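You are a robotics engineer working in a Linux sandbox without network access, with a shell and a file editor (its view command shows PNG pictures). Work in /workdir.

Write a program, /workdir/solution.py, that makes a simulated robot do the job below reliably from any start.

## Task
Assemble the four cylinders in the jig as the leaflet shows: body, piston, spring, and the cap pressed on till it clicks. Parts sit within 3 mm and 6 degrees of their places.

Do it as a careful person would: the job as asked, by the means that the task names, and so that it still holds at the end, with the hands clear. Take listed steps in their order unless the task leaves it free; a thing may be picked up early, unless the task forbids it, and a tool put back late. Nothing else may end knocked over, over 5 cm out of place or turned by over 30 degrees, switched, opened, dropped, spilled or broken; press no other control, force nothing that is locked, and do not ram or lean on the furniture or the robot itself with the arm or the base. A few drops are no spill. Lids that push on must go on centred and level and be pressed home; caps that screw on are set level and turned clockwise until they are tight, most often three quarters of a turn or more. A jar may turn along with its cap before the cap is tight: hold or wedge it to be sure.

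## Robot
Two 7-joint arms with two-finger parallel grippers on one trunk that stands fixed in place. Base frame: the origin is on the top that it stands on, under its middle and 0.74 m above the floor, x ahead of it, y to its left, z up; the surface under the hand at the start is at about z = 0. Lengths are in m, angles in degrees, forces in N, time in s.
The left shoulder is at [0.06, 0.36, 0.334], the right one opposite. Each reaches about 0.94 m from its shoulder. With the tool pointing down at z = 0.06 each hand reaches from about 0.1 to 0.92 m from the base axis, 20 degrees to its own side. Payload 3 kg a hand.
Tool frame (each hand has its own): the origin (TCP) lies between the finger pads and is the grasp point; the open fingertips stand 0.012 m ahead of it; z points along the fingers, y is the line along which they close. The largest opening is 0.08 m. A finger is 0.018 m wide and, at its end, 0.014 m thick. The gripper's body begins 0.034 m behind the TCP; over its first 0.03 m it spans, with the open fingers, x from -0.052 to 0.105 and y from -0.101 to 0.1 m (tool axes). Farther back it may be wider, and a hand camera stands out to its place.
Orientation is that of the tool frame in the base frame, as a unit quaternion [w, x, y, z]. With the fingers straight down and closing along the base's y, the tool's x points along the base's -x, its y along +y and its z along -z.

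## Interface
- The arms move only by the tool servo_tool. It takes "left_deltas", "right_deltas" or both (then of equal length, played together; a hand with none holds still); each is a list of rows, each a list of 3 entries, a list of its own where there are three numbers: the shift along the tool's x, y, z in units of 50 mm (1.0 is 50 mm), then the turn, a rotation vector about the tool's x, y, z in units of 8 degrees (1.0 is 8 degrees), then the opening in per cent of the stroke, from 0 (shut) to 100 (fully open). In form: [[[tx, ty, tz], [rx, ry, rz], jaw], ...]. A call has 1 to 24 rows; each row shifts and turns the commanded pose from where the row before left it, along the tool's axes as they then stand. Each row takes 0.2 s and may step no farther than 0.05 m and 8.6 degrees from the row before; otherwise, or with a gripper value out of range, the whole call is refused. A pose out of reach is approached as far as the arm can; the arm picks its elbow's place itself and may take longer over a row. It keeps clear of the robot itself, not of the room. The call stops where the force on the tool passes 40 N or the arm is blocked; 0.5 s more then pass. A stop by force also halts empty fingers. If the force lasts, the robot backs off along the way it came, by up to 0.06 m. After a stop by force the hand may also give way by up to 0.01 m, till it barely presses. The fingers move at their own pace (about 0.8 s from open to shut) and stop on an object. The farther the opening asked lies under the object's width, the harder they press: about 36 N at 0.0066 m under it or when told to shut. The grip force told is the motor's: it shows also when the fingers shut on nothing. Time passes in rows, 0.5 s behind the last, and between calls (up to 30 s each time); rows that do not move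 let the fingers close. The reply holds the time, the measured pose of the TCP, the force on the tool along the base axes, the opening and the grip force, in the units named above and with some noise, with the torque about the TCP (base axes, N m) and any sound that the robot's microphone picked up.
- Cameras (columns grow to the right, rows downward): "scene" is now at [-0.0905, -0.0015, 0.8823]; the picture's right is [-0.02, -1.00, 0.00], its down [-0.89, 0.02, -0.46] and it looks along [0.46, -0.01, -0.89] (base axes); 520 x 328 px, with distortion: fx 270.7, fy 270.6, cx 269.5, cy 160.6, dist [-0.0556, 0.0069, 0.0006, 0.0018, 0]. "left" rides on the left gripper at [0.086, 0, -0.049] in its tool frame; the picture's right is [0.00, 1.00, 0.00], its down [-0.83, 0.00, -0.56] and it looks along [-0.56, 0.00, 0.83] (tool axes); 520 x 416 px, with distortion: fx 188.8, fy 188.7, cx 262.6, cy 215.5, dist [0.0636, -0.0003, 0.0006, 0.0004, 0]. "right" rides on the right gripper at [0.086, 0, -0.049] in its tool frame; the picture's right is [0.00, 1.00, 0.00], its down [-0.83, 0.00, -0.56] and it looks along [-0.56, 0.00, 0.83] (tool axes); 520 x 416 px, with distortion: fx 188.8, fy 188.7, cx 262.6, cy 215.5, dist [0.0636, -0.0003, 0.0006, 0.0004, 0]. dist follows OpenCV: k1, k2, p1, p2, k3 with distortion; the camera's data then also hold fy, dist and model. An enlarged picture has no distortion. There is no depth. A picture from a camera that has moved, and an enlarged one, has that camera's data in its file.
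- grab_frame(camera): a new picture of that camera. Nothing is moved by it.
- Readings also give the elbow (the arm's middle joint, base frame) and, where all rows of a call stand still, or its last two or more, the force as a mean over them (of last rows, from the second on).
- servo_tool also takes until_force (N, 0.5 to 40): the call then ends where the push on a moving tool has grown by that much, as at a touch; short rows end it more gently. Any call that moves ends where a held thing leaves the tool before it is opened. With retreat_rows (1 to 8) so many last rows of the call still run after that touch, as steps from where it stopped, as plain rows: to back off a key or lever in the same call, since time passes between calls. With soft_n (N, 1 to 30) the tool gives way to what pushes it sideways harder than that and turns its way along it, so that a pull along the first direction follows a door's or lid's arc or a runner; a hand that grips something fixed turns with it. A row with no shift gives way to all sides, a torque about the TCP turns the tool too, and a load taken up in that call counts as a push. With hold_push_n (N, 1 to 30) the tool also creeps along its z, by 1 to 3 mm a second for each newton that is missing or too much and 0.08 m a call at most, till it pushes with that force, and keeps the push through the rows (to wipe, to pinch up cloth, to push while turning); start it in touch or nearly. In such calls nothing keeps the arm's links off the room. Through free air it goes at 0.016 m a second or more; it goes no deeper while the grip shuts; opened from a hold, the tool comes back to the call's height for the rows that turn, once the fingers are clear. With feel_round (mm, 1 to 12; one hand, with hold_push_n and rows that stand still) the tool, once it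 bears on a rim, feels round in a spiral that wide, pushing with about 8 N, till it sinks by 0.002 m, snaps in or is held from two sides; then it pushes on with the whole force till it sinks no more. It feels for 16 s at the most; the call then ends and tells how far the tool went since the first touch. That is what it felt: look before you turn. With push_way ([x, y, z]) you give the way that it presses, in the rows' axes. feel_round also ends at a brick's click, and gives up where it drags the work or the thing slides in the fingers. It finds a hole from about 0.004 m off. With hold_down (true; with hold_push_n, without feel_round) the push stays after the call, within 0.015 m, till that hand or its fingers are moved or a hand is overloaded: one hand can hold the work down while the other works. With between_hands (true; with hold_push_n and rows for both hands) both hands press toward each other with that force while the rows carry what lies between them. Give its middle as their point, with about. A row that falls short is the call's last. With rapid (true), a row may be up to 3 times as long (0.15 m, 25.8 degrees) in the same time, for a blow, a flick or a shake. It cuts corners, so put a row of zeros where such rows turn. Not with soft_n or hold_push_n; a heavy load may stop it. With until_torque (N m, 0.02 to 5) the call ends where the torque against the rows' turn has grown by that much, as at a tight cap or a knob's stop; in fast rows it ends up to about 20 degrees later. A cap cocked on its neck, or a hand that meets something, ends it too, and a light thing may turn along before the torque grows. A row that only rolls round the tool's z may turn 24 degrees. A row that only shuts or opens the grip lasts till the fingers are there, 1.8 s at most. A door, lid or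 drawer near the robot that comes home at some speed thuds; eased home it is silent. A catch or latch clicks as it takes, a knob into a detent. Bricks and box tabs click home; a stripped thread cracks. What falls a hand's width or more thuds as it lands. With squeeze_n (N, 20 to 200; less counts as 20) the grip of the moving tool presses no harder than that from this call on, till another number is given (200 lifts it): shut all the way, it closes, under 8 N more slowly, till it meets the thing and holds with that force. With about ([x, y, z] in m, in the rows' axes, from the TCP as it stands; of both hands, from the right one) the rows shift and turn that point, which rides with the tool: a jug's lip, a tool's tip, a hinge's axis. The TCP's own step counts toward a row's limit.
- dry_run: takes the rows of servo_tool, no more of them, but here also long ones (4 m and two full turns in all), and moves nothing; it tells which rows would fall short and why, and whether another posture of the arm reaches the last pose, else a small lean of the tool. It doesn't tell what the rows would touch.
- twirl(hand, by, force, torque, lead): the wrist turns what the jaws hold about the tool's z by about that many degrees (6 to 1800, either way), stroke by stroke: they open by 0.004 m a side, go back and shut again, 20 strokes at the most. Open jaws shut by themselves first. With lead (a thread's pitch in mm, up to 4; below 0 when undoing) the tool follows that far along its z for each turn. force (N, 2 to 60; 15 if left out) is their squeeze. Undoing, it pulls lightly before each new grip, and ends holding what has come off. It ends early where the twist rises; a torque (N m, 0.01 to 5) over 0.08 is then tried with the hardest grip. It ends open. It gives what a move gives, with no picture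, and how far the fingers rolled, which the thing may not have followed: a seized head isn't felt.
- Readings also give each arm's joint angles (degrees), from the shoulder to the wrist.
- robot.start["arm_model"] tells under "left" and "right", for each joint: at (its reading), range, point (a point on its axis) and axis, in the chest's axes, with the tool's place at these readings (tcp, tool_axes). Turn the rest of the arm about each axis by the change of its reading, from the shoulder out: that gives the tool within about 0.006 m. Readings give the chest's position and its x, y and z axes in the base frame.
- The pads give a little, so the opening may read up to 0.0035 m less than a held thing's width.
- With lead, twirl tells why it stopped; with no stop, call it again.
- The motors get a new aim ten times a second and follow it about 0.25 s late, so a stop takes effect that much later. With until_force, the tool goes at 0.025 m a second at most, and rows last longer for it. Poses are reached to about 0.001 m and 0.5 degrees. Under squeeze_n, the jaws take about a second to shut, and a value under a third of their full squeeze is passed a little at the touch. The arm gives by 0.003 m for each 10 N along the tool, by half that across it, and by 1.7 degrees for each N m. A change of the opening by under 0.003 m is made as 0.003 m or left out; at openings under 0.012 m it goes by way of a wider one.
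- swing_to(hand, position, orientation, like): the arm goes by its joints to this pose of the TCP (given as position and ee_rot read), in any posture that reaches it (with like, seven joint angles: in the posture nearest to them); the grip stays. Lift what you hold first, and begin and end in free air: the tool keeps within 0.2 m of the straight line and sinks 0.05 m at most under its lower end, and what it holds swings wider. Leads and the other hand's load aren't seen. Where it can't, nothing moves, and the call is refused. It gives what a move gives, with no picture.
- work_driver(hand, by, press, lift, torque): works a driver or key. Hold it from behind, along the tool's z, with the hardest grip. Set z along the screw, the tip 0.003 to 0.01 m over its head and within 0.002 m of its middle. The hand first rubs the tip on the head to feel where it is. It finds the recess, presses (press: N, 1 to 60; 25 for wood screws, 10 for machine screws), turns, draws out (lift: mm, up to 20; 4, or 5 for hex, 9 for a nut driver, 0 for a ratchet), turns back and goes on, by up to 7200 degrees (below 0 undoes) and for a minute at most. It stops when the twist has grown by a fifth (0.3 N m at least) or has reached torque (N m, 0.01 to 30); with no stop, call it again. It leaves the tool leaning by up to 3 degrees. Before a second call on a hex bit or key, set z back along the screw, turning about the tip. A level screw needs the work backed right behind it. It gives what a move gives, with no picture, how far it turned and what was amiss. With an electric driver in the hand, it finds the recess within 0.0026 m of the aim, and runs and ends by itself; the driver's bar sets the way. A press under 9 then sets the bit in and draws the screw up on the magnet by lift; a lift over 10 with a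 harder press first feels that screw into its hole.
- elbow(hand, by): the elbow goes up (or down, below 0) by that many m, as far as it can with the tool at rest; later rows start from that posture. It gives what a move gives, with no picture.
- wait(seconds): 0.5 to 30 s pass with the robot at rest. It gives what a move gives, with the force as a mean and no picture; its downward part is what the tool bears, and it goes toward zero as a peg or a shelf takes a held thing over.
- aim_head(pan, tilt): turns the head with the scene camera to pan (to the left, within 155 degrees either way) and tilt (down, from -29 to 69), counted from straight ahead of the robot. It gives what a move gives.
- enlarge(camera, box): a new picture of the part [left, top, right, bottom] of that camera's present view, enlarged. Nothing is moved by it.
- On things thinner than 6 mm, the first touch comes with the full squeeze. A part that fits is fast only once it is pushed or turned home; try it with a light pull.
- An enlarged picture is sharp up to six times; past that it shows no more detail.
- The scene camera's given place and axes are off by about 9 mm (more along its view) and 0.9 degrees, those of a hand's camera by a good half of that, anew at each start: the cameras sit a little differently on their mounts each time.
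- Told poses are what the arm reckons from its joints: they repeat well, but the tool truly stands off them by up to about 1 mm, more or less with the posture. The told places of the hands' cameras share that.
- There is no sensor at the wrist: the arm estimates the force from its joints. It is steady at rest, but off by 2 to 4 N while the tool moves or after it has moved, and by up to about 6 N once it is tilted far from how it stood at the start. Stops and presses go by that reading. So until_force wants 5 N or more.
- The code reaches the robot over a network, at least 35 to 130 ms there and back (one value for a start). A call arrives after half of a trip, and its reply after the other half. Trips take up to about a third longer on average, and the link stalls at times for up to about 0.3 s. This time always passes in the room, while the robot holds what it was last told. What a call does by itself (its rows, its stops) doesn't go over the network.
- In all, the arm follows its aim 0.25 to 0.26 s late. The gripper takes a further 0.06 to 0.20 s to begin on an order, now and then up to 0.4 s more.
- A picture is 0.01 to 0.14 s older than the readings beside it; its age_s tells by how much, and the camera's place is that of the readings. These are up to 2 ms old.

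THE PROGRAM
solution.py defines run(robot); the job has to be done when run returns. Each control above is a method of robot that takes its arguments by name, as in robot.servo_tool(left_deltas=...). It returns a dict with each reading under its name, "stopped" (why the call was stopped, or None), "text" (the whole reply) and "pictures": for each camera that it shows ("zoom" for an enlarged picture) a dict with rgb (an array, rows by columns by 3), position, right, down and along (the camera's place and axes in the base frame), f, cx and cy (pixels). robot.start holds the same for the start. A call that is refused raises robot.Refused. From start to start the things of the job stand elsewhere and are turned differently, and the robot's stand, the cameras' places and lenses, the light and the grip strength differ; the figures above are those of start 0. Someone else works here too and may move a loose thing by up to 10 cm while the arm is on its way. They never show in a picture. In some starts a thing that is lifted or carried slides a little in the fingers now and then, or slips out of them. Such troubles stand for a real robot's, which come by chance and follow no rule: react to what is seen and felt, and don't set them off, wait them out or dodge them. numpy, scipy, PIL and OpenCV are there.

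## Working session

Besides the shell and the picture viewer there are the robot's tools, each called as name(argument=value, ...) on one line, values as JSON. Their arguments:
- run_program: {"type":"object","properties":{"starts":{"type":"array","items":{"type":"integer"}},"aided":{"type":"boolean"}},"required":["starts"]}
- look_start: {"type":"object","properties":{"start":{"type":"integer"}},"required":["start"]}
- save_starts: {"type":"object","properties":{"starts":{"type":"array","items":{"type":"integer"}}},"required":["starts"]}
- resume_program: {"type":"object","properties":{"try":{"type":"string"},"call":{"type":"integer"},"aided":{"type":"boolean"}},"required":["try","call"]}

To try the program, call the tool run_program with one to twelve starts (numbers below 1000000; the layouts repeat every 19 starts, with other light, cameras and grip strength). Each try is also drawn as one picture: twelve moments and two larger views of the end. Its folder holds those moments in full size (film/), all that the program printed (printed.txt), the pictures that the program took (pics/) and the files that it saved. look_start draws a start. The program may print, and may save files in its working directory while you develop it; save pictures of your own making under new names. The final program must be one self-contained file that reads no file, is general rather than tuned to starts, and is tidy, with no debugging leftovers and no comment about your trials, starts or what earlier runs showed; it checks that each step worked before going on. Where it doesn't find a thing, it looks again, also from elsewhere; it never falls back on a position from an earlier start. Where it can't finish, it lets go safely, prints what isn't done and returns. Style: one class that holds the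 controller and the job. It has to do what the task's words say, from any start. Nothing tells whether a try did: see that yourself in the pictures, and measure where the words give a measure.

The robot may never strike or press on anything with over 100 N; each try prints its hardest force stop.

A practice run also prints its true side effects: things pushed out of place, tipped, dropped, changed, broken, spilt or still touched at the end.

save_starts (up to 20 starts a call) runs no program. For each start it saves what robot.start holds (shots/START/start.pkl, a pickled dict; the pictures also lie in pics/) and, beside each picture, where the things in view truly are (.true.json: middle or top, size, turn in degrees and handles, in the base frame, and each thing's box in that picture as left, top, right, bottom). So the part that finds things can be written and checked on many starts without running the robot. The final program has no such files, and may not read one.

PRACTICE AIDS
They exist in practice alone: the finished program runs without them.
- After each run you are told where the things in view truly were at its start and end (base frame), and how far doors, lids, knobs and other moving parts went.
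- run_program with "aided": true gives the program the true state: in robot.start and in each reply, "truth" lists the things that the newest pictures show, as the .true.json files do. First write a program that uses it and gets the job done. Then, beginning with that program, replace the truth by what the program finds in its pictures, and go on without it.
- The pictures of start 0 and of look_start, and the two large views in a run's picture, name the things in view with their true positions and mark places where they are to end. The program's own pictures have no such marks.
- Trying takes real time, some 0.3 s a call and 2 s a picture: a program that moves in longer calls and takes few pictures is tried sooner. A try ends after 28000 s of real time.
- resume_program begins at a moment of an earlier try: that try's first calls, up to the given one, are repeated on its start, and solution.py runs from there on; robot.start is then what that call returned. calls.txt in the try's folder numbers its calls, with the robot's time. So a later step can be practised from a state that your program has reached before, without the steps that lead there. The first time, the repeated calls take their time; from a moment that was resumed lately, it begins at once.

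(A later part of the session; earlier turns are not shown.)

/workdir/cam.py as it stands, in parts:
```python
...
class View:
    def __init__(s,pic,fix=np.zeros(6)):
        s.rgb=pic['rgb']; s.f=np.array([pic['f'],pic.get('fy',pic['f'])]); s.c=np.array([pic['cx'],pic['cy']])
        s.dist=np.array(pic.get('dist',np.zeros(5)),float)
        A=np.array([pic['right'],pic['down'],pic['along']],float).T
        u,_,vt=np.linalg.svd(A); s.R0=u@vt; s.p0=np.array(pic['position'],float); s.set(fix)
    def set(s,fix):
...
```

```bash
cd /workdir; mkdir -p src; cat > src/00_head.py <<'EOF'
"""Assembles four pneumatic cylinders in their jig: bodies, pistons, springs, caps."""
import itertools
from types import SimpleNamespace

import cv2
import numpy as np
from scipy import ndimage
from scipy.optimize import least_squares
from scipy.spatial.transform import Rotation

HANDS = ("left", "right")
UP = np.array([0.0, 0.0, 1.0])
STROKE = 0.08
CAMERA_ON_TOOL = np.array([0.086, 0.0, -0.049])

# The jig, in the frame of its label strip: x toward the seats, y along their row.
JIG_TOP = 0.012
SEAT_PITCH = 0.068
SEAT_BEHIND_STRIP = 0.0365
STRIP_SIZE = (0.016, 0.250)
LABEL_SIZE = (0.011, 0.032)

# Room (degrees) that each joint should keep from the ends of its range.
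JOINT_ROOM = np.radians([20, 15, 20, 9, 18, 15, 25])
JOINT_LEAST_ROOM = np.radians([8, 8, 8, 3, 6, 6, 8])
EOF
cat > src/10_geom.py <<'EOF'


def unit(vector):
    return vector / np.maximum(np.linalg.norm(vector, axis=-1, keepdims=True), 1e-12)


def turned(rotvec):
    return cv2.Rodrigues(np.asarray(rotvec, float))[0]


def turn_between(first, second):
    """The rotation vector, in the first's axes, that leads to the second orientation."""
    return Rotation.from_matrix(first.T @ second).as_rotvec()


def heading(degrees):
    return np.array([np.cos(np.radians(degrees)), np.sin(np.radians(degrees)), 0.0])


def azimuth(vector):
    return np.degrees(np.arctan2(vector[1], vector[0]))


def tool_axes(yaw, tilt=0.0):
    """Fingers down with the camera looking toward yaw; a tilt above 0 raises the camera's side."""
    return turned(UP * np.radians(yaw)) @ np.diag([-1.0, 1.0, -1.0]) @ turned([0, np.radians(tilt), 0])


def make_view(picture, mount=np.zeros(6)):
    """A picture with its camera model; mount is the camera's true place in its told frame."""
    u, _, vt = np.linalg.svd(np.array([picture["right"], picture["down"], picture["along"]], float).T)
    view = SimpleNamespace(
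        rgb=np.asarray(picture["rgb"], np.float32), told_axes=u @ vt,
        told_place=np.array(picture["position"], float),
        focal=np.array([picture["f"], picture.get("fy", picture["f"])], float),
        centre=np.array([picture["cx"], picture["cy"]], float),
        dist=np.array(picture.get("dist", np.zeros(5)), float))
    view.smooth = cv2.GaussianBlur(view.rgb, (0, 0), 0.8)
    return remount(view, mount)


def remount(view, mount):
    view.axes = view.told_axes @ turned(mount[3:])
    view.place = view.told_place + view.told_axes @ mount[:3]
    return view


def project(view, points):
    local = (np.asarray(points) - view.place) @ view.axes
    depth = np.maximum(local[..., 2], 1e-4)
    x, y = np.clip(local[..., 0] / depth, -2.2, 2.2), np.clip(local[..., 1] / depth, -2.2, 2.2)
    k1, k2, p1, p2, k3 = view.dist
    r2 = x * x + y * y
    gain = 1 + r2 * (k1 + r2 * (k2 + r2 * k3))
    lens = [x * gain + 2 * p1 * x * y + p2 * (r2 + 2 * x * x), y * gain + p1 * (r2 + 2 * y * y) + 2 * p2 * x * y]
    return np.stack(lens, -1) * view.focal + view.centre


def in_picture(view, pixels, border=2):
    height, width = view.rgb.shape[:2]
    return np.all((pixels >= border) & (pixels <= np.array([width, height]) - 1 - border), -1)


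def sample(image, pixels):
    pixels = pixels.astype(np.float32)
    return cv2.remap(image, pixels[..., 0], pixels[..., 1], cv2.INTER_LINEAR, borderMode=cv2.BORDER_REPLICATE)


def level_grid(low, high, z, step):
    x, y = np.meshgrid(np.arange(low[0], high[0], step), np.arange(low[1], high[1], step), indexing="ij")
    return np.stack([x, y, np.full_like(x, z)], -1)


def seek_edges(view, points, tangents, reach):
    """The strongest colour step across each model edge: pixel, normal and strength (0 if none)."""
    pixels = project(view, points)
    along = unit(project(view, points + 1e-4 * tangents) - pixels)
    normals = np.stack([-along[:, 1], along[:, 0]], 1)
    offsets = np.arange(-reach - 1.5, reach + 1.6, 0.5)
    profile = sample(view.smooth, pixels[:, None] + offsets[None, :, None] * normals[:, None])
    step = np.linalg.norm(profile[:, 2:] - profile[:, :-2], axis=2)
    before, here, after, offsets = step[:, :-2], step[:, 1:-1], step[:, 2:], offsets[2:-2]
    peaks = np.where((here >= before) & (here > after), here, 0)
    best = np.argmax(peaks * np.exp(-0.5 * (offsets / reach) ** 2), 1)
    a, b, c, strength = (values[np.arange(len(points)), best] for values in (before, here, after, peaks))
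    shift = offsets[best] + 0.25 * np.clip((a - c) / np.minimum(a - 2 * b + c, -1e-6), -1, 1)
    return pixels + shift[:, None] * normals, normals, strength * in_picture(view, pixels, 4)


def edge_misses(view, points, found):
    pixels, normals, strength = found
    return np.sum((project(view, points) - pixels) * normals, 1)[strength > 0]


def label_middles():
    return np.array([[0.0, (1.5 - k) * SEAT_PITCH, 0.0] for k in range(4)])


def strip_edges():
    """Points and tangents along the outlines of the strip and its four labels."""
    points, tangents = [], []
    for middle, size, count in [(np.zeros(3), STRIP_SIZE, 30)] + [(m, LABEL_SIZE, 10) for m in label_middles()]:
        for side in (-0.5, 0.5):
            points += [middle + [side * size[0], t * size[1], 0] for t in np.linspace(-0.4, 0.4, count)]
            points += [middle + [t * size[0], side * size[1], 0] for t in np.linspace(-0.3, 0.3, 6)]
            tangents += [[0.0, 1.0, 0.0]] * count + [[1.0, 0.0, 0.0]] * 6
    return np.array(points), np.array(tangents)


def on_jig(jig, points):
    """Jig-frame points in the base frame; jig is the strip's x, y, z and turn."""
    return np.asarray(points) @ turned(UP * jig[3]).T + jig[:3]


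def match_strip(view, low, high, turns, step):
    """The best pose of the yellow strip between two corners of the bench, and its score."""
    grid = level_grid(np.array(low) - 0.14, np.array(high) + 0.14, JIG_TOP, step)
    pixels = project(view, grid)
    red, green, blue = np.moveaxis(sample(view.smooth, pixels) + 8, -1, 0)
    yellow = (np.clip((np.minimum(red, 1.3 * green) - blue) / red, 0, 1) * in_picture(view, pixels)).astype(np.float32)
    half = int(0.14 / step)
    around = np.stack(np.meshgrid(*[np.arange(-half, half + 1) * step] * 2, indexing="ij"), -1)
    best = (-1.0, None)
    for turn in turns:
        across, along = np.moveaxis(around @ turned(UP * turn)[:2, :2], -1, 0)
        strip = (abs(across) < STRIP_SIZE[0] / 2) & (abs(along) < STRIP_SIZE[1] / 2)
        labels = (abs(across) < LABEL_SIZE[0] / 2) & (abs(along % SEAT_PITCH - SEAT_PITCH / 2) < LABEL_SIZE[1] / 2)
        plain = strip & ~labels
        rest = (abs(across) < STRIP_SIZE[0]) & (abs(along) < STRIP_SIZE[1] / 2 + 0.008) & ~plain
        scores = cv2.matchTemplate(yellow, np.float32(plain / plain.sum() - rest / rest.sum()), cv2.TM_CCORR)
        row, column = np.unravel_index(np.argmax(scores), scores.shape)
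        if scores[row, column] > best[0]:
            best = (scores[row, column], np.append(grid[row + half, column + half], turn))
    return best
EOF
cat > src/20_motion.py <<'EOF'


class Assembler:
    """Holds the controller for both arms and the job."""

    def __init__(self, robot):
        self.robot = robot
        self.state = robot.start
        self.jaw = {hand: 100.0 for hand in HANDS}
        self.mount = {camera: np.zeros(6) for camera in HANDS + ("scene",)}
        self.jig = {}
        self.arm = {}
        for hand in HANDS:
            model, chest = robot.start["arm_model"][hand], np.array(robot.start["chest position"])
            self.arm[hand] = SimpleNamespace(
                at=np.radians(model["at"]), range=np.radians(model["range"]), axes=unit(np.array(model["axis"])),
                points=np.array(model["point"]) + chest, tcp=np.array(model["tcp"]) + chest,
                tool=Rotation.from_matrix(np.array(model["tool_axes"]).T).as_matrix())

    # ---------------------------------------------------------------- kinematics

    def pose(self, hand):
        w, x, y, z = self.state[f"{hand}_ee_rot"]
        return np.array(self.state[f"{hand}_position"], float), Rotation.from_quat([x, y, z, w]).as_matrix()

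    def joints(self, hand):
        return np.radians(self.state[f"{hand}_joint angles"])

    def shoulder(self, hand):
        return self.arm[hand].points[0]

    def outward(self, hand, point):
        """The level vector from a hand's shoulder to a point."""
        return (np.asarray(point) - self.shoulder(hand)) * [1, 1, 0]

    def chain(self, hand, joints):
        """The tool's place and axes, and each joint's point and axis, at these joint angles."""
        arm = self.arm[hand]
        turn, shift, points, axes = np.eye(3), np.zeros(3), [], []
        for point, axis, angle in zip(arm.points, arm.axes, joints - arm.at):
            points.append(turn @ point + shift)
            axes.append(turn @ axis)
            step = turned(axes[-1] * angle)
            turn, shift = step @ turn, step @ (shift - points[-1]) + points[-1]
        return turn @ arm.tcp + shift, turn @ arm.tool, np.array(points), np.array(axes)

    def overrun(self, hand, joints, room):
        low, high = self.arm[hand].range.T
        return joints - np.clip(joints, low + room, high - room)

    def solve(self, hand, place, axes, joints, relax=False):
        """Joint angles near the given ones for a tool pose, or None; relax also eases the posture."""
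        for _ in range(60):
            tcp, tool, points, spins = self.chain(hand, joints)
            error = np.r_[place - tcp, 0.3 * tool @ turn_between(tool, axes)]
            slope = np.vstack([np.cross(spins, tcp - points).T, 0.3 * spins.T])
            normal, pull = slope.T @ slope + 2e-5 * np.eye(7), slope.T @ error
            if relax:
                over = self.overrun(hand, joints, JOINT_ROOM)
                swivel = np.eye(7)[2] * 1e-4
                normal += np.diag(3e-3 * (over != 0) + swivel)
                pull -= 3e-3 * over + swivel * joints
            step = np.linalg.solve(normal, pull)
            joints = joints + step * min(1.0, 0.3 / max(abs(step).max(), 1e-9))
            if abs(step).max() < 2e-3:
                break
        if relax:
            return self.solve(hand, place, axes, joints)
        return joints if np.linalg.norm(error) < 0.002 else None

    def strain(self, hand, joints):
        """How awkward a posture is: near joint ends, with the elbow swung or the wrist flipped."""
        if self.overrun(hand, joints, JOINT_LEAST_ROOM).any():
            return np.inf
        _, _, points, _ = self.chain(hand, joints)
        swing = np.cross(unit(self.outward(hand, points[4])), self.outward(hand, points[3]))[2]
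        over = self.overrun(hand, joints, JOINT_ROOM) / JOINT_ROOM
        return 4 * over @ over + (swing / 0.1) ** 2 + 0.3 * joints[2] ** 2 + 0.1 * joints[4] ** 2

    def postures(self, hand, place, axes):
        """The ways the arm can hold a tool pose, as (strain, joints), the easiest first."""
        side = self.arm[hand].axes[0][2]
        bearing = azimuth(self.outward(hand, place))
        roll = side * (bearing - azimuth(np.cross(axes[:, 1], UP)))
        found = []
        for flip in (0, 130, -130):
            seed = np.radians([side * bearing, 20, 0, 145, flip, 0 if flip else 20, (roll - flip + 225) % 360 - 225])
            joints = self.solve(hand, place, axes, seed, relax=True)
            if joints is not None:
                joints[6] = (joints[6] + np.radians(225)) % (2 * np.pi) - np.radians(225)
                if all(abs(joints - other).max() > 0.3 for _, other in found):
                    found.append((self.strain(hand, joints), joints))
        return sorted((way for way in found if np.isfinite(way[0])), key=lambda way: way[0])

    def follow(self, hand, joints, poses):
        """The postures along straight tool moves through these poses, or None where a joint runs out."""
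        start, path = self.chain(hand, joints)[:2], [joints]
        for end in poses:
            for place, axes in between(start, end, 0.04, 15):
                joints = self.solve(hand, place, axes, joints)
                if joints is None or self.overrun(hand, joints, JOINT_LEAST_ROOM * 0.7).any():
                    return None
                path.append(joints)
            start = end
        return path

    # ---------------------------------------------------------------- motion

    def rows(self, hand, poses, step):
        rows, last = [], self.pose(hand)
        for end in poses:
            for place, axes in between(last, end, step, 8):
                shift, turn = last[1].T @ (place - last[0]), np.degrees(turn_between(last[1], axes))
                rows.append([(shift / 0.05).tolist(), (turn / 8).tolist(), self.jaw[hand]])
                last = (place, axes)
        return rows

    def servo(self, hand, rows, **options):
        """Plays rows; tells whether they all ran."""
        for first in range(0, len(rows), 24):
            self.state = self.robot.servo_tool(**{f"{hand}_deltas": rows[first:first + 24]}, **options)
            if self.state["stopped"] or "out of reach" in self.state["text"]:
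                return False
        return True

    def glide(self, hand, place, axes=None, step=0.03, **options):
        axes = self.pose(hand)[1] if axes is None else axes
        return self.servo(hand, self.rows(hand, [(np.asarray(place, float), axes)], step), **options)

    def swing(self, hand, place, axes, joints):
        x, y, z, w = Rotation.from_matrix(axes).as_quat()
        try:
            self.state = self.robot.swing_to(hand=hand, position=[float(v) for v in place],
                                             orientation=[w, x, y, z], like=np.degrees(joints).tolist())
        except self.robot.Refused:
            return False
        return not self.state["stopped"]

    def set_jaw(self, hand, opening, **options):
        self.jaw[hand] = float(np.clip(opening / STROKE, 0, 1) * 100)
        self.servo(hand, [[[0, 0, 0], [0, 0, 0], self.jaw[hand]]] * 3, **options)
        return self.state[f"{hand}_opening"]

    # ---------------------------------------------------------------- cameras

    def frame(self, camera):
        view = make_view(self.robot.grab_frame(camera=camera)["pictures"][camera], self.mount[camera])
        return view

    def enlarge(self, camera, box):
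        reply = self.robot.enlarge(camera=camera, box=[int(round(v)) for v in box])
        return make_view(reply["pictures"]["zoom"], self.mount[camera])
EOF
cat >> src/10_geom.py <<'EOF'


def between(start, end, step, turn_step):
    """Evenly spaced poses after start, up to end, at most step (m) and turn_step (degrees) apart."""
    shift, turn = end[0] - start[0], turn_between(start[1], end[1])
    count = int(np.ceil(max(np.linalg.norm(shift) / step, np.degrees(np.linalg.norm(turn)) / turn_step, 1)))
    return [(start[0] + shift * k / count, start[1] @ turned(turn * k / count)) for k in range(1, count + 1)]
EOF
cat src/00_head.py src/10_geom.py src/20_motion.py > core.py
cat > t1.py <<'EOF'
from core import *
import pickle,time
np.set_printoptions(precision=3,suppress=True,linewidth=200)
for i in range(19):
    st=pickle.load(open(f'shots/{i}/start.pkl','rb'))
    s,j=match_strip(make_view(st['pictures']['scene']),(0.12,-0.45),(0.55,0.45),np.radians(np.arange(-30,31,3)),0.003)
    print(i,round(s,2),j)
A=Assembler(SimpleNamespace(start=pickle.load(open(f'shots/0/start.pkl','rb'))))
L=pickle.load(open('runs/005_start0/log.pkl','rb'))
for a,b in zip(L[:5],L[1:6]):
    A.state=b['state']; pose=A.pose('right'); qb=A.joints('right'); A.state=a['state']
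    p=A.follow('right',A.joints('right'),[pose]); print(np.degrees(qb).round(),np.degrees(p[-1]).round() if p else None)
for h,az in (('right',35),('left',8)):
  for r,z,yaw,tilt in [(0.5,0.02,0,0),(0.3,0.1,0,0),(0.26,0.02,0,0),(0.24,0.08,0,0),(0.2,0.02,180,0),(0.16,0.02,180,0),(0.16,0.08,180,0),(0.15,0.02,180,-15),(0.15,0.08,180,-15),(0.78,0.02,0,0),(0.42,0.056,-50,65)]:
    t=time.time(); P=A.postures(h,A.shoulder(h)*[1,1,0]+r*heading(az)+z*UP,tool_axes(az+yaw,tilt))
    print(h,r,z,yaw,tilt,round(time.time()-t,2),[(round(c,1),np.degrees(q).round().astype(int).tolist()) for c,q in P])
EOF
python3 t1.py
```

```text
0 0.26 [ 0.28  -0.023  0.012  0.   ]
1 0.25 [0.268 0.082 0.012 0.   ]
2 0.24 [ 0.256 -0.206  0.012  0.   ]
3 0.23 [ 0.265 -0.023  0.012  0.   ]
4 0.23 [0.262 0.031 0.012 0.   ]
5 0.24 [ 0.28  -0.029  0.012  0.   ]
6 0.25 [0.25  0.079 0.012 0.   ]
7 0.24 [ 0.262 -0.011  0.012  0.   ]
8 0.28 [0.247 0.034 0.012 0.   ]
9 0.22 [0.217 0.085 0.012 0.   ]
10 0.22 [0.268 0.067 0.012 0.   ]
11 0.26 [0.268 0.1   0.012 0.   ]
12 0.24 [ 0.283 -0.104  0.012  0.   ]
13 0.28 [0.256 0.076 0.012 0.   ]
14 0.23 [0.259 0.037 0.012 0.   ]
15 0.25 [0.256 0.076 0.012 0.   ]
16 0.23 [0.265 0.016 0.012 0.   ]
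17 0.26 [ 0.265 -0.017  0.012  0.   ]
18 0.26 [ 0.268 -0.023  0.012  0.   ]
[ 27.  12.  20. 146. -10.  23.  56.] [ 27.  12.  20. 146. -10.  23.  56.]
[ 24.   9.  29. 149. -10.  24.  18.] [ 24.   9.  30. 149. -10.  24.  18.]
[ 21.   7.  37. 147. -10.  28. -23.] [ 21.   7.  37. 147. -10.  28. -23.]
[ 36.   8.   8. 148. -58.  17.  99.] [ 37.   8.   8. 148. -59.  17.  99.]
[ 33.   4.  18. 155.  -2.  22.  99.] [ 33.   4.  18. 155.  -2.  22.  98.]
right 0.5 0.02 0 0 0.02 [(np.float64(0.0), [35, 29, 0, 135, 0, 17, 0])]
right 0.3 0.1 0 0 0.01 []
right 0.26 0.02 0 0 0.01 [(np.float64(0.3), [15, 17, 0, 163, -97, 0, 77]), (np.float64(0.8), [31, 23, 14, 150, 146, -10, -138])]
right 0.24 0.08 0 0 0.01 []
right 0.2 0.02 180 0 0.01 [(np.float64(0.6), [52, 17, 0, 163, 137, 0, 60]), (np.float64(0.6), [18, 17, 0, 163, -137, 0, -60])]
right 0.16 0.02 180 0 0.0 [(np.float64(1.0), [62, 16, -8, 168, 147, 4, 52]), (np.float64(1.0), [8, 16, 8, 168, -147, 4, -52])]
right 0.16 0.08 180 0 0.01 []
right 0.15 0.02 180 -15 0.01 [(np.float64(1.1), [20, 26, 24, 158, 147, -15, 42])]
right 0.15 0.08 180 -15 0.01 [(np.float64(3.1), [-11, 18, 55, 161, 151, -26, 38])]
right 0.78 0.02 0 0 0.03 [(np.float64(0.0), [35, 70, 0, 53, 0, 57, 0])]
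right 0.42 0.056 -50 65 0.01 [(np.float64(0.0), [20, 40, 0, 113, 32, 88, 15])]
left 0.5 0.02 0 0 0.02 [(np.float64(0.0), [-8, 29, 0, 135, 0, 17, 0])]
left 0.3 0.1 0 0 0.01 []
left 0.26 0.02 0 0 0.01 [(np.float64(0.3), [-28, 17, 0, 163, -97, 0, 77]), (np.float64(0.8), [-12, 23, 14, 150, 146, -10, -138])]
left 0.24 0.08 0 0 0.01 []
left 0.2 0.02 180 0 0.02 [(np.float64(0.6), [-25, 17, 0, 163, -137, 0, -60]), (np.float64(0.6), [9, 17, 0, 163, 137, 0, 60])]
left 0.16 0.02 180 0 0.0 [(np.float64(1.0), [-35, 16, 8, 168, -147, 4, -52]), (np.float64(1.0), [19, 16, -8, 168, 147, 4, 52])]
left 0.16 0.08 180 0 0.01 []
left 0.15 0.02 180 -15 0.01 [(np.float64(1.1), [-23, 26, 24, 158, 147, -15, 42])]
left 0.15 0.08 180 -15 0.01 [(np.float64(3.1), [-54, 18, 55, 161, 151, -26, 38])]
left 0.78 0.02 0 0 0.03 [(np.float64(0.0), [-8, 70, 0, 53, 0, 57, 0])]
left 0.42 0.056 -50 65 0.01 [(np.float64(0.0), [7, 40, 0, 113, -32, 88, -15])]
```

```bash
cd /workdir; python3 - <<'EOF'
s=open('src/20_motion.py').read()
a=s.index('    def solve('); b=s.index('    def follow(')
new='''    def solve(self, hand, place, axes, joints):
        """The joint angles nearest to the given ones for a tool pose, or None."""
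        for _ in range(20):
            tcp, tool, points, spins = self.chain(hand, joints)
            error = np.r_[place - tcp, 0.3 * tool @ turn_between(tool, axes)]
            if np.linalg.norm(error) < 5e-4:
                return joints
            slope = np.vstack([np.cross(spins, tcp - points).T, 0.3 * spins.T])
            joints = joints + np.linalg.solve(slope.T @ slope + 2e-5 * np.eye(7), slope.T @ error)
        return None

    def strain(self, hand, joints):
        """How awkward postures are: near joint ends, with the elbow swung out or the wrist flipped."""
        over = self.overrun(hand, joints, JOINT_ROOM) / JOINT_ROOM
        strain = 4 * np.sum(over ** 2, -1) + 1.5 * joints[..., 2] ** 2 + 0.1 * joints[..., 4] ** 2
        return np.where(self.overrun(hand, joints, JOINT_LEAST_ROOM).any(-1), np.inf, strain)

    def postures(self, hand, place, axes):
        """The easiest posture of each kind for a tool pose, as (strain, joints), from a scan of the last joint."""
        tcp, _, points, spins = self.chain(hand, np.zeros(7))
        upper, fore, wrist_to_tcp = points[3] - points[0], points[4] - points[3], tcp - points[4]
        signs = np.round(spins.sum(1))
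        q7 = np.tile(np.arange(*self.arm[hand].range[6], 0.03), 2) * signs[6]
        sixth = Rotation.from_matrix(axes) * Rotation.from_euler("z", -q7[:, None])
        back = sixth.inv().apply(points[0] - place + sixth.apply(wrist_to_tcp))
        bend = (np.sum(back ** 2, 1) - upper @ upper - fore @ fore) / (2 * np.linalg.norm(upper) * np.linalg.norm(fore))
        q4 = np.arctan2(upper[0], upper[2]) - np.arctan2(fore[0], fore[2]) + np.arccos(np.clip(bend, -1, 1))
        fourth_back = -Rotation.from_euler("y", -q4[:, None]).apply(upper) - fore
        sine = -back[:, 1] / fourth_back[:, 0]
        q5 = np.arcsin(np.clip(sine, -1, 1))
        q5 = np.where(np.arange(len(q5)) < len(q5) // 2, q5, wrapped(np.pi - q5))
        q6 = wrapped(np.arctan2(fourth_back[:, 0] * np.cos(q5), fourth_back[:, 2]) - np.arctan2(back[:, 0], back[:, 2]))
        third = (sixth * Rotation.from_euler("YZY", -np.c_[q6, q5, q4])).as_matrix()
        q3 = np.arctan(-third[:, 2, 1] / (third[:, 2, 0] + 1e-12))
        second = third @ Rotation.from_euler("z", -q3[:, None]).as_matrix()
        q1, q2 = np.arctan2(-second[:, 0, 1], second[:, 1, 1]), np.arctan2(-second[:, 2, 0], second[:, 2, 2])
        joints = np.c_[q1, q2, q3, q4, q5, q6, q7] * signs
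        strain = np.where((abs(bend) < 0.97) & (abs(sine) < 1), self.strain(hand, joints), np.inf)
        kinds = np.digitize(joints[:, 4], np.radians([-70, 70]))
        best = [np.argmin(np.where(kinds == kind, strain, np.inf)) for kind in np.unique(kinds[np.isfinite(strain)])]
        return [(float(strain[k]), joints[k]) for k in sorted(best, key=lambda k: strain[k])]

'''
open('src/20_motion.py','w').write(s[:a]+new+s[b:])
s=open('src/10_geom.py').read()
s=s.replace('def heading(','''def wrapped(angle):
    return (angle + np.pi) % (2 * np.pi) - np.pi


def heading(''')
open('src/10_geom.py','w').write(s)
EOF
cat src/00_head.py src/10_geom.py src/20_motion.py > core.py
cat > t1.py <<'EOF'
from core import *
import pickle,time
np.set_printoptions(precision=3,suppress=True,linewidth=200)
A=Assembler(SimpleNamespace(start=pickle.load(open(f'shots/0/start.pkl','rb'))))
for h,az in (('right',35),('left',8)):
  for r,z,yaw,tilt in [(0.5,0.02,0,0),(0.3,0.1,0,0),(0.3,0.1,180,0),(0.26,0.02,0,0),(0.24,0.08,0,0),(0.24,0.08,180,0),(0.24,0.12,180,0),(0.24,0.08,0,20),(0.24,0.12,0,20),(0.24,0.12,0,30),(0.2,0.02,180,0),(0.2,0.06,180,0),(0.2,0.1,180,0),(0.16,0.02,180,0),(0.16,0.05,180,0),(0.16,0.08,180,0),(0.15,0.02,180,-15),(0.15,0.08,180,-15),(0.78,0.02,0,0),(0.42,0.056,-50,65)][:None if h=='right' else 4]:
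    t=time.time(); p=A.shoulder(h)*[1,1,0]+r*heading(az)+z*UP; P=A.postures(h,p,tool_axes(az+yaw,tilt))
    print(h,r,z,yaw,tilt,round(time.time()-t,3),[(round(c,1),np.degrees(q).round().astype(int).tolist(),round(float(np.linalg.norm(A.chain(h,q)[0]-p)),3),round(float(np.linalg.norm(A.chain(h,q)[1]-tool_axes(az+yaw,tilt))),2)) for c,q in P])
EOF
python3 t1.py
```

```text
right 0.5 0.02 0 0 0.002 [(0.0, [34, 29, 1, 135, -1, 17, 1], 0.0, 0.0), (1.4, [95, 50, -53, 129, 70, 40, -46], 0.0, 0.0), (1.6, [-28, 53, 57, 128, -74, 44, 47], 0.0, 0.0)]
right 0.3 0.1 0 0 0.002 [(3.3, [-6, 18, 49, 144, 149, -27, -145], 0.0, 0.0), (3.8, [-77, 62, 88, 166, -85, 62, 52], 0.0, 0.0), (3.9, [-30, -27, 83, 169, 63, 30, -42], 0.0, 0.0)]
right 0.3 0.1 180 0 0.002 [(3.3, [75, 18, -48, 144, -150, -27, -34], 0.0, 0.0), (3.3, [-4, 18, 47, 144, 150, -27, 33], 0.0, 0.0), (3.9, [100, -26, -83, 169, -62, 29, -139], 0.0, 0.0)]
right 0.26 0.02 0 0 0.002 [(0.3, [56, 17, -1, 163, 96, 0, -77], 0.0, 0.0), (0.3, [12, 17, 3, 163, -96, 1, 76], 0.0, 0.0), (1.2, [55, 20, -35, 168, -70, -12, 56], 0.0, 0.0)]
right 0.24 0.08 0 0 0.002 [(1.8, [-4, 13, 49, 156, 148, -18, -140], 0.0, 0.0), (5.2, [96, 23, -76, 162, -118, -25, 107], 0.0, 0.0)]
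right 0.24 0.08 180 0 0.002 [(1.8, [-4, 13, 49, 156, 147, -18, 40], 0.0, 0.0), (1.8, [73, 13, -48, 155, -149, -18, -39], 0.0, 0.0)]
right 0.24 0.12 180 0 0.001 [(5.4, [-41, 13, 85, 156, 150, -26, 37], 0.0, 0.0), (5.4, [111, 13, -85, 156, -150, -26, -37], 0.0, 0.0)]
right 0.24 0.08 0 20 0.002 [(1.8, [40, -5, -5, 171, -1, 34, 1], 0.0, 0.0), (3.3, [-75, 81, 82, 163, -79, 92, 52], 0.0, 0.0), (3.3, [145, 84, -82, 163, 80, 94, -53], 0.0, 0.0)]
right 0.24 0.12 0 20 0.001 [(2.2, [61, -18, -30, 171, -13, 45, 9], 0.0, 0.0), (3.8, [104, -83, -89, 164, -72, 96, 52], 0.0, 0.0), (3.8, [-34, -84, 90, 164, 72, 97, -53], 0.0, 0.0)]
right 0.24 0.12 0 30 0.002 [(0.0, [39, -9, -5, 164, -1, 54, 1], 0.0, 0.0)]
right 0.2 0.02 180 0 0.002 [(0.5, [63, 17, -7, 165, 128, 3, 73], 0.0, 0.0), (0.5, [7, 17, 7, 165, -128, 3, -73], 0.0, 0.0)]
right 0.2 0.06 180 0 0.002 [(1.2, [56, 10, -33, 162, -147, -10, -44], 0.0, 0.0), (1.2, [14, 10, 33, 162, 147, -10, 44], 0.0, 0.0)]
right 0.2 0.1 180 0 0.001 [(4.0, [-63, -14, 84, 165, -138, -21, -54], 0.0, 0.0), (4.0, [133, -15, -84, 165, 137, -22, 56], 0.0, 0.0)]
right 0.16 0.02 180 0 0.001 [(1.0, [61, 16, -7, 167, 148, 4, 51], 0.0, 0.0), (1.0, [9, 16, 8, 167, -148, 4, -51], 0.0, 0.0)]
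right 0.16 0.05 180 0 0.001 [(1.6, [36, 8, 15, 169, 148, -4, 47], 0.0, 0.0), (1.6, [34, 8, -15, 169, -148, -4, -47], 0.0, 0.0)]
right 0.16 0.08 180 0 0.001 [(5.5, [-66, -6, 86, 170, -147, -12, -47], 0.0, 0.0), (5.5, [136, -6, -86, 170, 147, -12, 47], 0.0, 0.0)]
right 0.15 0.02 180 -15 0.001 [(0.9, [50, 26, -24, 158, -147, -15, -42], 0.0, 0.0), (0.9, [20, 26, 25, 158, 146, -15, 44], 0.0, 0.0)]
right 0.15 0.08 180 -15 0.001 [(3.5, [-12, 19, 55, 161, 150, -26, 39], 0.0, 0.0), (3.5, [80, 18, -54, 161, -151, -26, -37], 0.0, 0.0)]
right 0.78 0.02 0 0 0.001 [(0.0, [34, 70, 2, 53, -2, 57, 1], 0.0, 0.0), (3.3, [7, 91, 72, 49, -78, 76, 20], 0.0, 0.0)]
right 0.42 0.056 -50 65 0.001 [(0.0, [19, 40, 2, 113, 31, 88, 16], 0.0, 0.0), (2.2, [78, 76, -67, 107, 71, 129, -11], 0.0, 0.0)]
left 0.5 0.02 0 0 0.002 [(0.0, [-9, 29, 1, 135, -1, 17, 1], 0.0, 0.0), (1.4, [52, 50, -53, 129, 70, 40, -46], 0.0, 0.0), (1.6, [-71, 53, 57, 128, -74, 44, 47], 0.0, 0.0)]
left 0.3 0.1 0 0 0.001 [(3.3, [-48, 18, 49, 144, 149, -27, -145], 0.0, 0.0), (3.8, [-120, 62, 88, 166, -85, 62, 52], 0.0, 0.0), (3.9, [-73, -27, 83, 169, 63, 30, -42], 0.0, 0.0)]
left 0.3 0.1 180 0 0.001 [(3.3, [32, 18, -47, 144, -150, -27, -34], 0.0, 0.0), (3.3, [-47, 18, 47, 144, 150, -27, 33], 0.0, 0.0), (3.9, [57, -26, -83, 169, -62, 29, -139], 0.0, 0.0)]
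left 0.26 0.02 0 0 0.001 [(0.3, [14, 17, -2, 163, 97, 1, -77], 0.0, 0.0), (0.3, [-32, 17, 4, 163, -96, 1, 76], 0.0, 0.0), (1.2, [12, 20, -36, 168, -70, -12, 56], 0.0, 0.0)]
```

```bash
cd /workdir; ls; cat src/00_head.py; cat src/10_geom.py
```

```text
ba.py
cam.py
core.py
kin.py
mont.py
pics
runs
seat.py
shots
solution.py
src
start0
t1.py
v
xlib.py
"""Assembles four pneumatic cylinders in their jig: bodies, pistons, springs, caps."""
import itertools
from types import SimpleNamespace

import cv2
import numpy as np
from scipy import ndimage
from scipy.optimize import least_squares
from scipy.spatial.transform import Rotation

HANDS = ("left", "right")
UP = np.array([0.0, 0.0, 1.0])
STROKE = 0.08
CAMERA_ON_TOOL = np.array([0.086, 0.0, -0.049])

# The jig, in the frame of its label strip: x toward the seats, y along their row.
JIG_TOP = 0.012
SEAT_PITCH = 0.068
SEAT_BEHIND_STRIP = 0.0365
STRIP_SIZE = (0.016, 0.250)
LABEL_SIZE = (0.011, 0.032)

# Room (degrees) that each joint should keep from the ends of its range.
JOINT_ROOM = np.radians([20, 15, 20, 9, 18, 15, 25])
JOINT_LEAST_ROOM = np.radians([8, 8, 8, 3, 6, 6, 8])


def unit(vector):
    return vector / np.maximum(np.linalg.norm(vector, axis=-1, keepdims=True), 1e-12)


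def turned(rotvec):
    return cv2.Rodrigues(np.asarray(rotvec, float))[0]


def turn_between(first, second):
    """The rotation vector, in the first's axes, that leads to the second orientation."""
    return Rotation.from_matrix(first.T @ second).as_rotvec()


def wrapped(angle):
    return (angle + np.pi) % (2 * np.pi) - np.pi


def heading(degrees):
    return np.array([np.cos(np.radians(degrees)), np.sin(np.radians(degrees)), 0.0])


def azimuth(vector):
    return np.degrees(np.arctan2(vector[1], vector[0]))


def tool_axes(yaw, tilt=0.0):
    """Fingers down with the camera looking toward yaw; a tilt above 0 raises the camera's side."""
    return turned(UP * np.radians(yaw)) @ np.diag([-1.0, 1.0, -1.0]) @ turned([0, np.radians(tilt), 0])


def make_view(picture, mount=np.zeros(6)):
    """A picture with its camera model; mount is the camera's true place in its told frame."""
    u, _, vt = np.linalg.svd(np.array([picture["right"], picture["down"], picture["along"]], float).T)
    view = SimpleNamespace(
        rgb=np.asarray(picture["rgb"], np.float32), told_axes=u @ vt,
        told_place=np.array(picture["position"], float),
        focal=np.array([picture["f"], picture.get("fy", picture["f"])], float),
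        centre=np.array([picture["cx"], picture["cy"]], float),
        dist=np.array(picture.get("dist", np.zeros(5)), float))
    view.smooth = cv2.GaussianBlur(view.rgb, (0, 0), 0.8)
    return remount(view, mount)


def remount(view, mount):
    view.axes = view.told_axes @ turned(mount[3:])
    view.place = view.told_place + view.told_axes @ mount[:3]
    return view


def project(view, points):
    local = (np.asarray(points) - view.place) @ view.axes
    depth = np.maximum(local[..., 2], 1e-4)
    x, y = np.clip(local[..., 0] / depth, -2.2, 2.2), np.clip(local[..., 1] / depth, -2.2, 2.2)
    k1, k2, p1, p2, k3 = view.dist
    r2 = x * x + y * y
    gain = 1 + r2 * (k1 + r2 * (k2 + r2 * k3))
    lens = [x * gain + 2 * p1 * x * y + p2 * (r2 + 2 * x * x), y * gain + p1 * (r2 + 2 * y * y) + 2 * p2 * x * y]
    return np.stack(lens, -1) * view.focal + view.centre


def in_picture(view, pixels, border=2):
    height, width = view.rgb.shape[:2]
    return np.all((pixels >= border) & (pixels <= np.array([width, height]) - 1 - border), -1)


def sample(image, pixels):
    pixels = pixels.astype(np.float32)
    return cv2.remap(image, pixels[..., 0], pixels[..., 1], cv2.INTER_LINEAR, borderMode=cv2.BORDER_REPLICATE)


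def level_grid(low, high, z, step):
    x, y = np.meshgrid(np.arange(low[0], high[0], step), np.arange(low[1], high[1], step), indexing="ij")
    return np.stack([x, y, np.full_like(x, z)], -1)


def seek_edges(view, points, tangents, reach):
    """The strongest colour step across each model edge: pixel, normal and strength (0 if none)."""
    pixels = project(view, points)
    along = unit(project(view, points + 1e-4 * tangents) - pixels)
    normals = np.stack([-along[:, 1], along[:, 0]], 1)
    offsets = np.arange(-reach - 1.5, reach + 1.6, 0.5)
    profile = sample(view.smooth, pixels[:, None] + offsets[None, :, None] * normals[:, None])
    step = np.linalg.norm(profile[:, 2:] - profile[:, :-2], axis=2)
    before, here, after, offsets = step[:, :-2], step[:, 1:-1], step[:, 2:], offsets[2:-2]
    peaks = np.where((here >= before) & (here > after), here, 0)
    best = np.argmax(peaks * np.exp(-0.5 * (offsets / reach) ** 2), 1)
    a, b, c, strength = (values[np.arange(len(points)), best] for values in (before, here, after, peaks))
    shift = offsets[best] + 0.25 * np.clip((a - c) / np.minimum(a - 2 * b + c, -1e-6), -1, 1)
    return pixels + shift[:, None] * normals, normals, strength * in_picture(view, pixels, 4)


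def edge_misses(view, points, found):
    pixels, normals, strength = found
    return np.sum((project(view, points) - pixels) * normals, 1)[strength > 0]


def label_middles():
    return np.array([[0.0, (1.5 - k) * SEAT_PITCH, 0.0] for k in range(4)])


def strip_edges():
    """Points and tangents along the outlines of the strip and its four labels."""
    points, tangents = [], []
    for middle, size, count in [(np.zeros(3), STRIP_SIZE, 30)] + [(m, LABEL_SIZE, 10) for m in label_middles()]:
        for side in (-0.5, 0.5):
            points += [middle + [side * size[0], t * size[1], 0] for t in np.linspace(-0.4, 0.4, count)]
            points += [middle + [t * size[0], side * size[1], 0] for t in np.linspace(-0.3, 0.3, 6)]
            tangents += [[0.0, 1.0, 0.0]] * count + [[1.0, 0.0, 0.0]] * 6
    return np.array(points), np.array(tangents)


def on_jig(jig, points):
    """Jig-frame points in the base frame; jig is the strip's x, y, z and turn."""
    return np.asarray(points) @ turned(UP * jig[3]).T + jig[:3]


def match_strip(view, low, high, turns, step):
    """The best pose of the yellow strip between two corners of the bench, and its score."""
    grid = level_grid(np.array(low) - 0.14, np.array(high) + 0.14, JIG_TOP, step)
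    pixels = project(view, grid)
    red, green, blue = np.moveaxis(sample(view.smooth, pixels) + 8, -1, 0)
    yellow = (np.clip((np.minimum(red, 1.3 * green) - blue) / red, 0, 1) * in_picture(view, pixels)).astype(np.float32)
    half = int(0.14 / step)
    around = np.stack(np.meshgrid(*[np.arange(-half, half + 1) * step] * 2, indexing="ij"), -1)
    best = (-1.0, None)
    for turn in turns:
        across, along = np.moveaxis(around @ turned(UP * turn)[:2, :2], -1, 0)
        strip = (abs(across) < STRIP_SIZE[0] / 2) & (abs(along) < STRIP_SIZE[1] / 2)
        labels = (abs(across) < LABEL_SIZE[0] / 2) & (abs(along % SEAT_PITCH - SEAT_PITCH / 2) < LABEL_SIZE[1] / 2)
        plain = strip & ~labels
        rest = (abs(across) < STRIP_SIZE[0]) & (abs(along) < STRIP_SIZE[1] / 2 + 0.008) & ~plain
        scores = cv2.matchTemplate(yellow, np.float32(plain / plain.sum() - rest / rest.sum()), cv2.TM_CCORR)
        row, column = np.unravel_index(np.argmax(scores), scores.shape)
        if scores[row, column] > best[0]:
            best = (scores[row, column], np.append(grid[row + half, column + half], turn))
    return best


def between(start, end, step, turn_step):
    """Evenly spaced poses after start, up to end, at most step (m) and turn_step (degrees) apart."""
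    shift, turn = end[0] - start[0], turn_between(start[1], end[1])
    count = int(np.ceil(max(np.linalg.norm(shift) / step, np.degrees(np.linalg.norm(turn)) / turn_step, 1)))
    return [(start[0] + shift * k / count, start[1] @ turned(turn * k / count)) for k in range(1, count + 1)]
```

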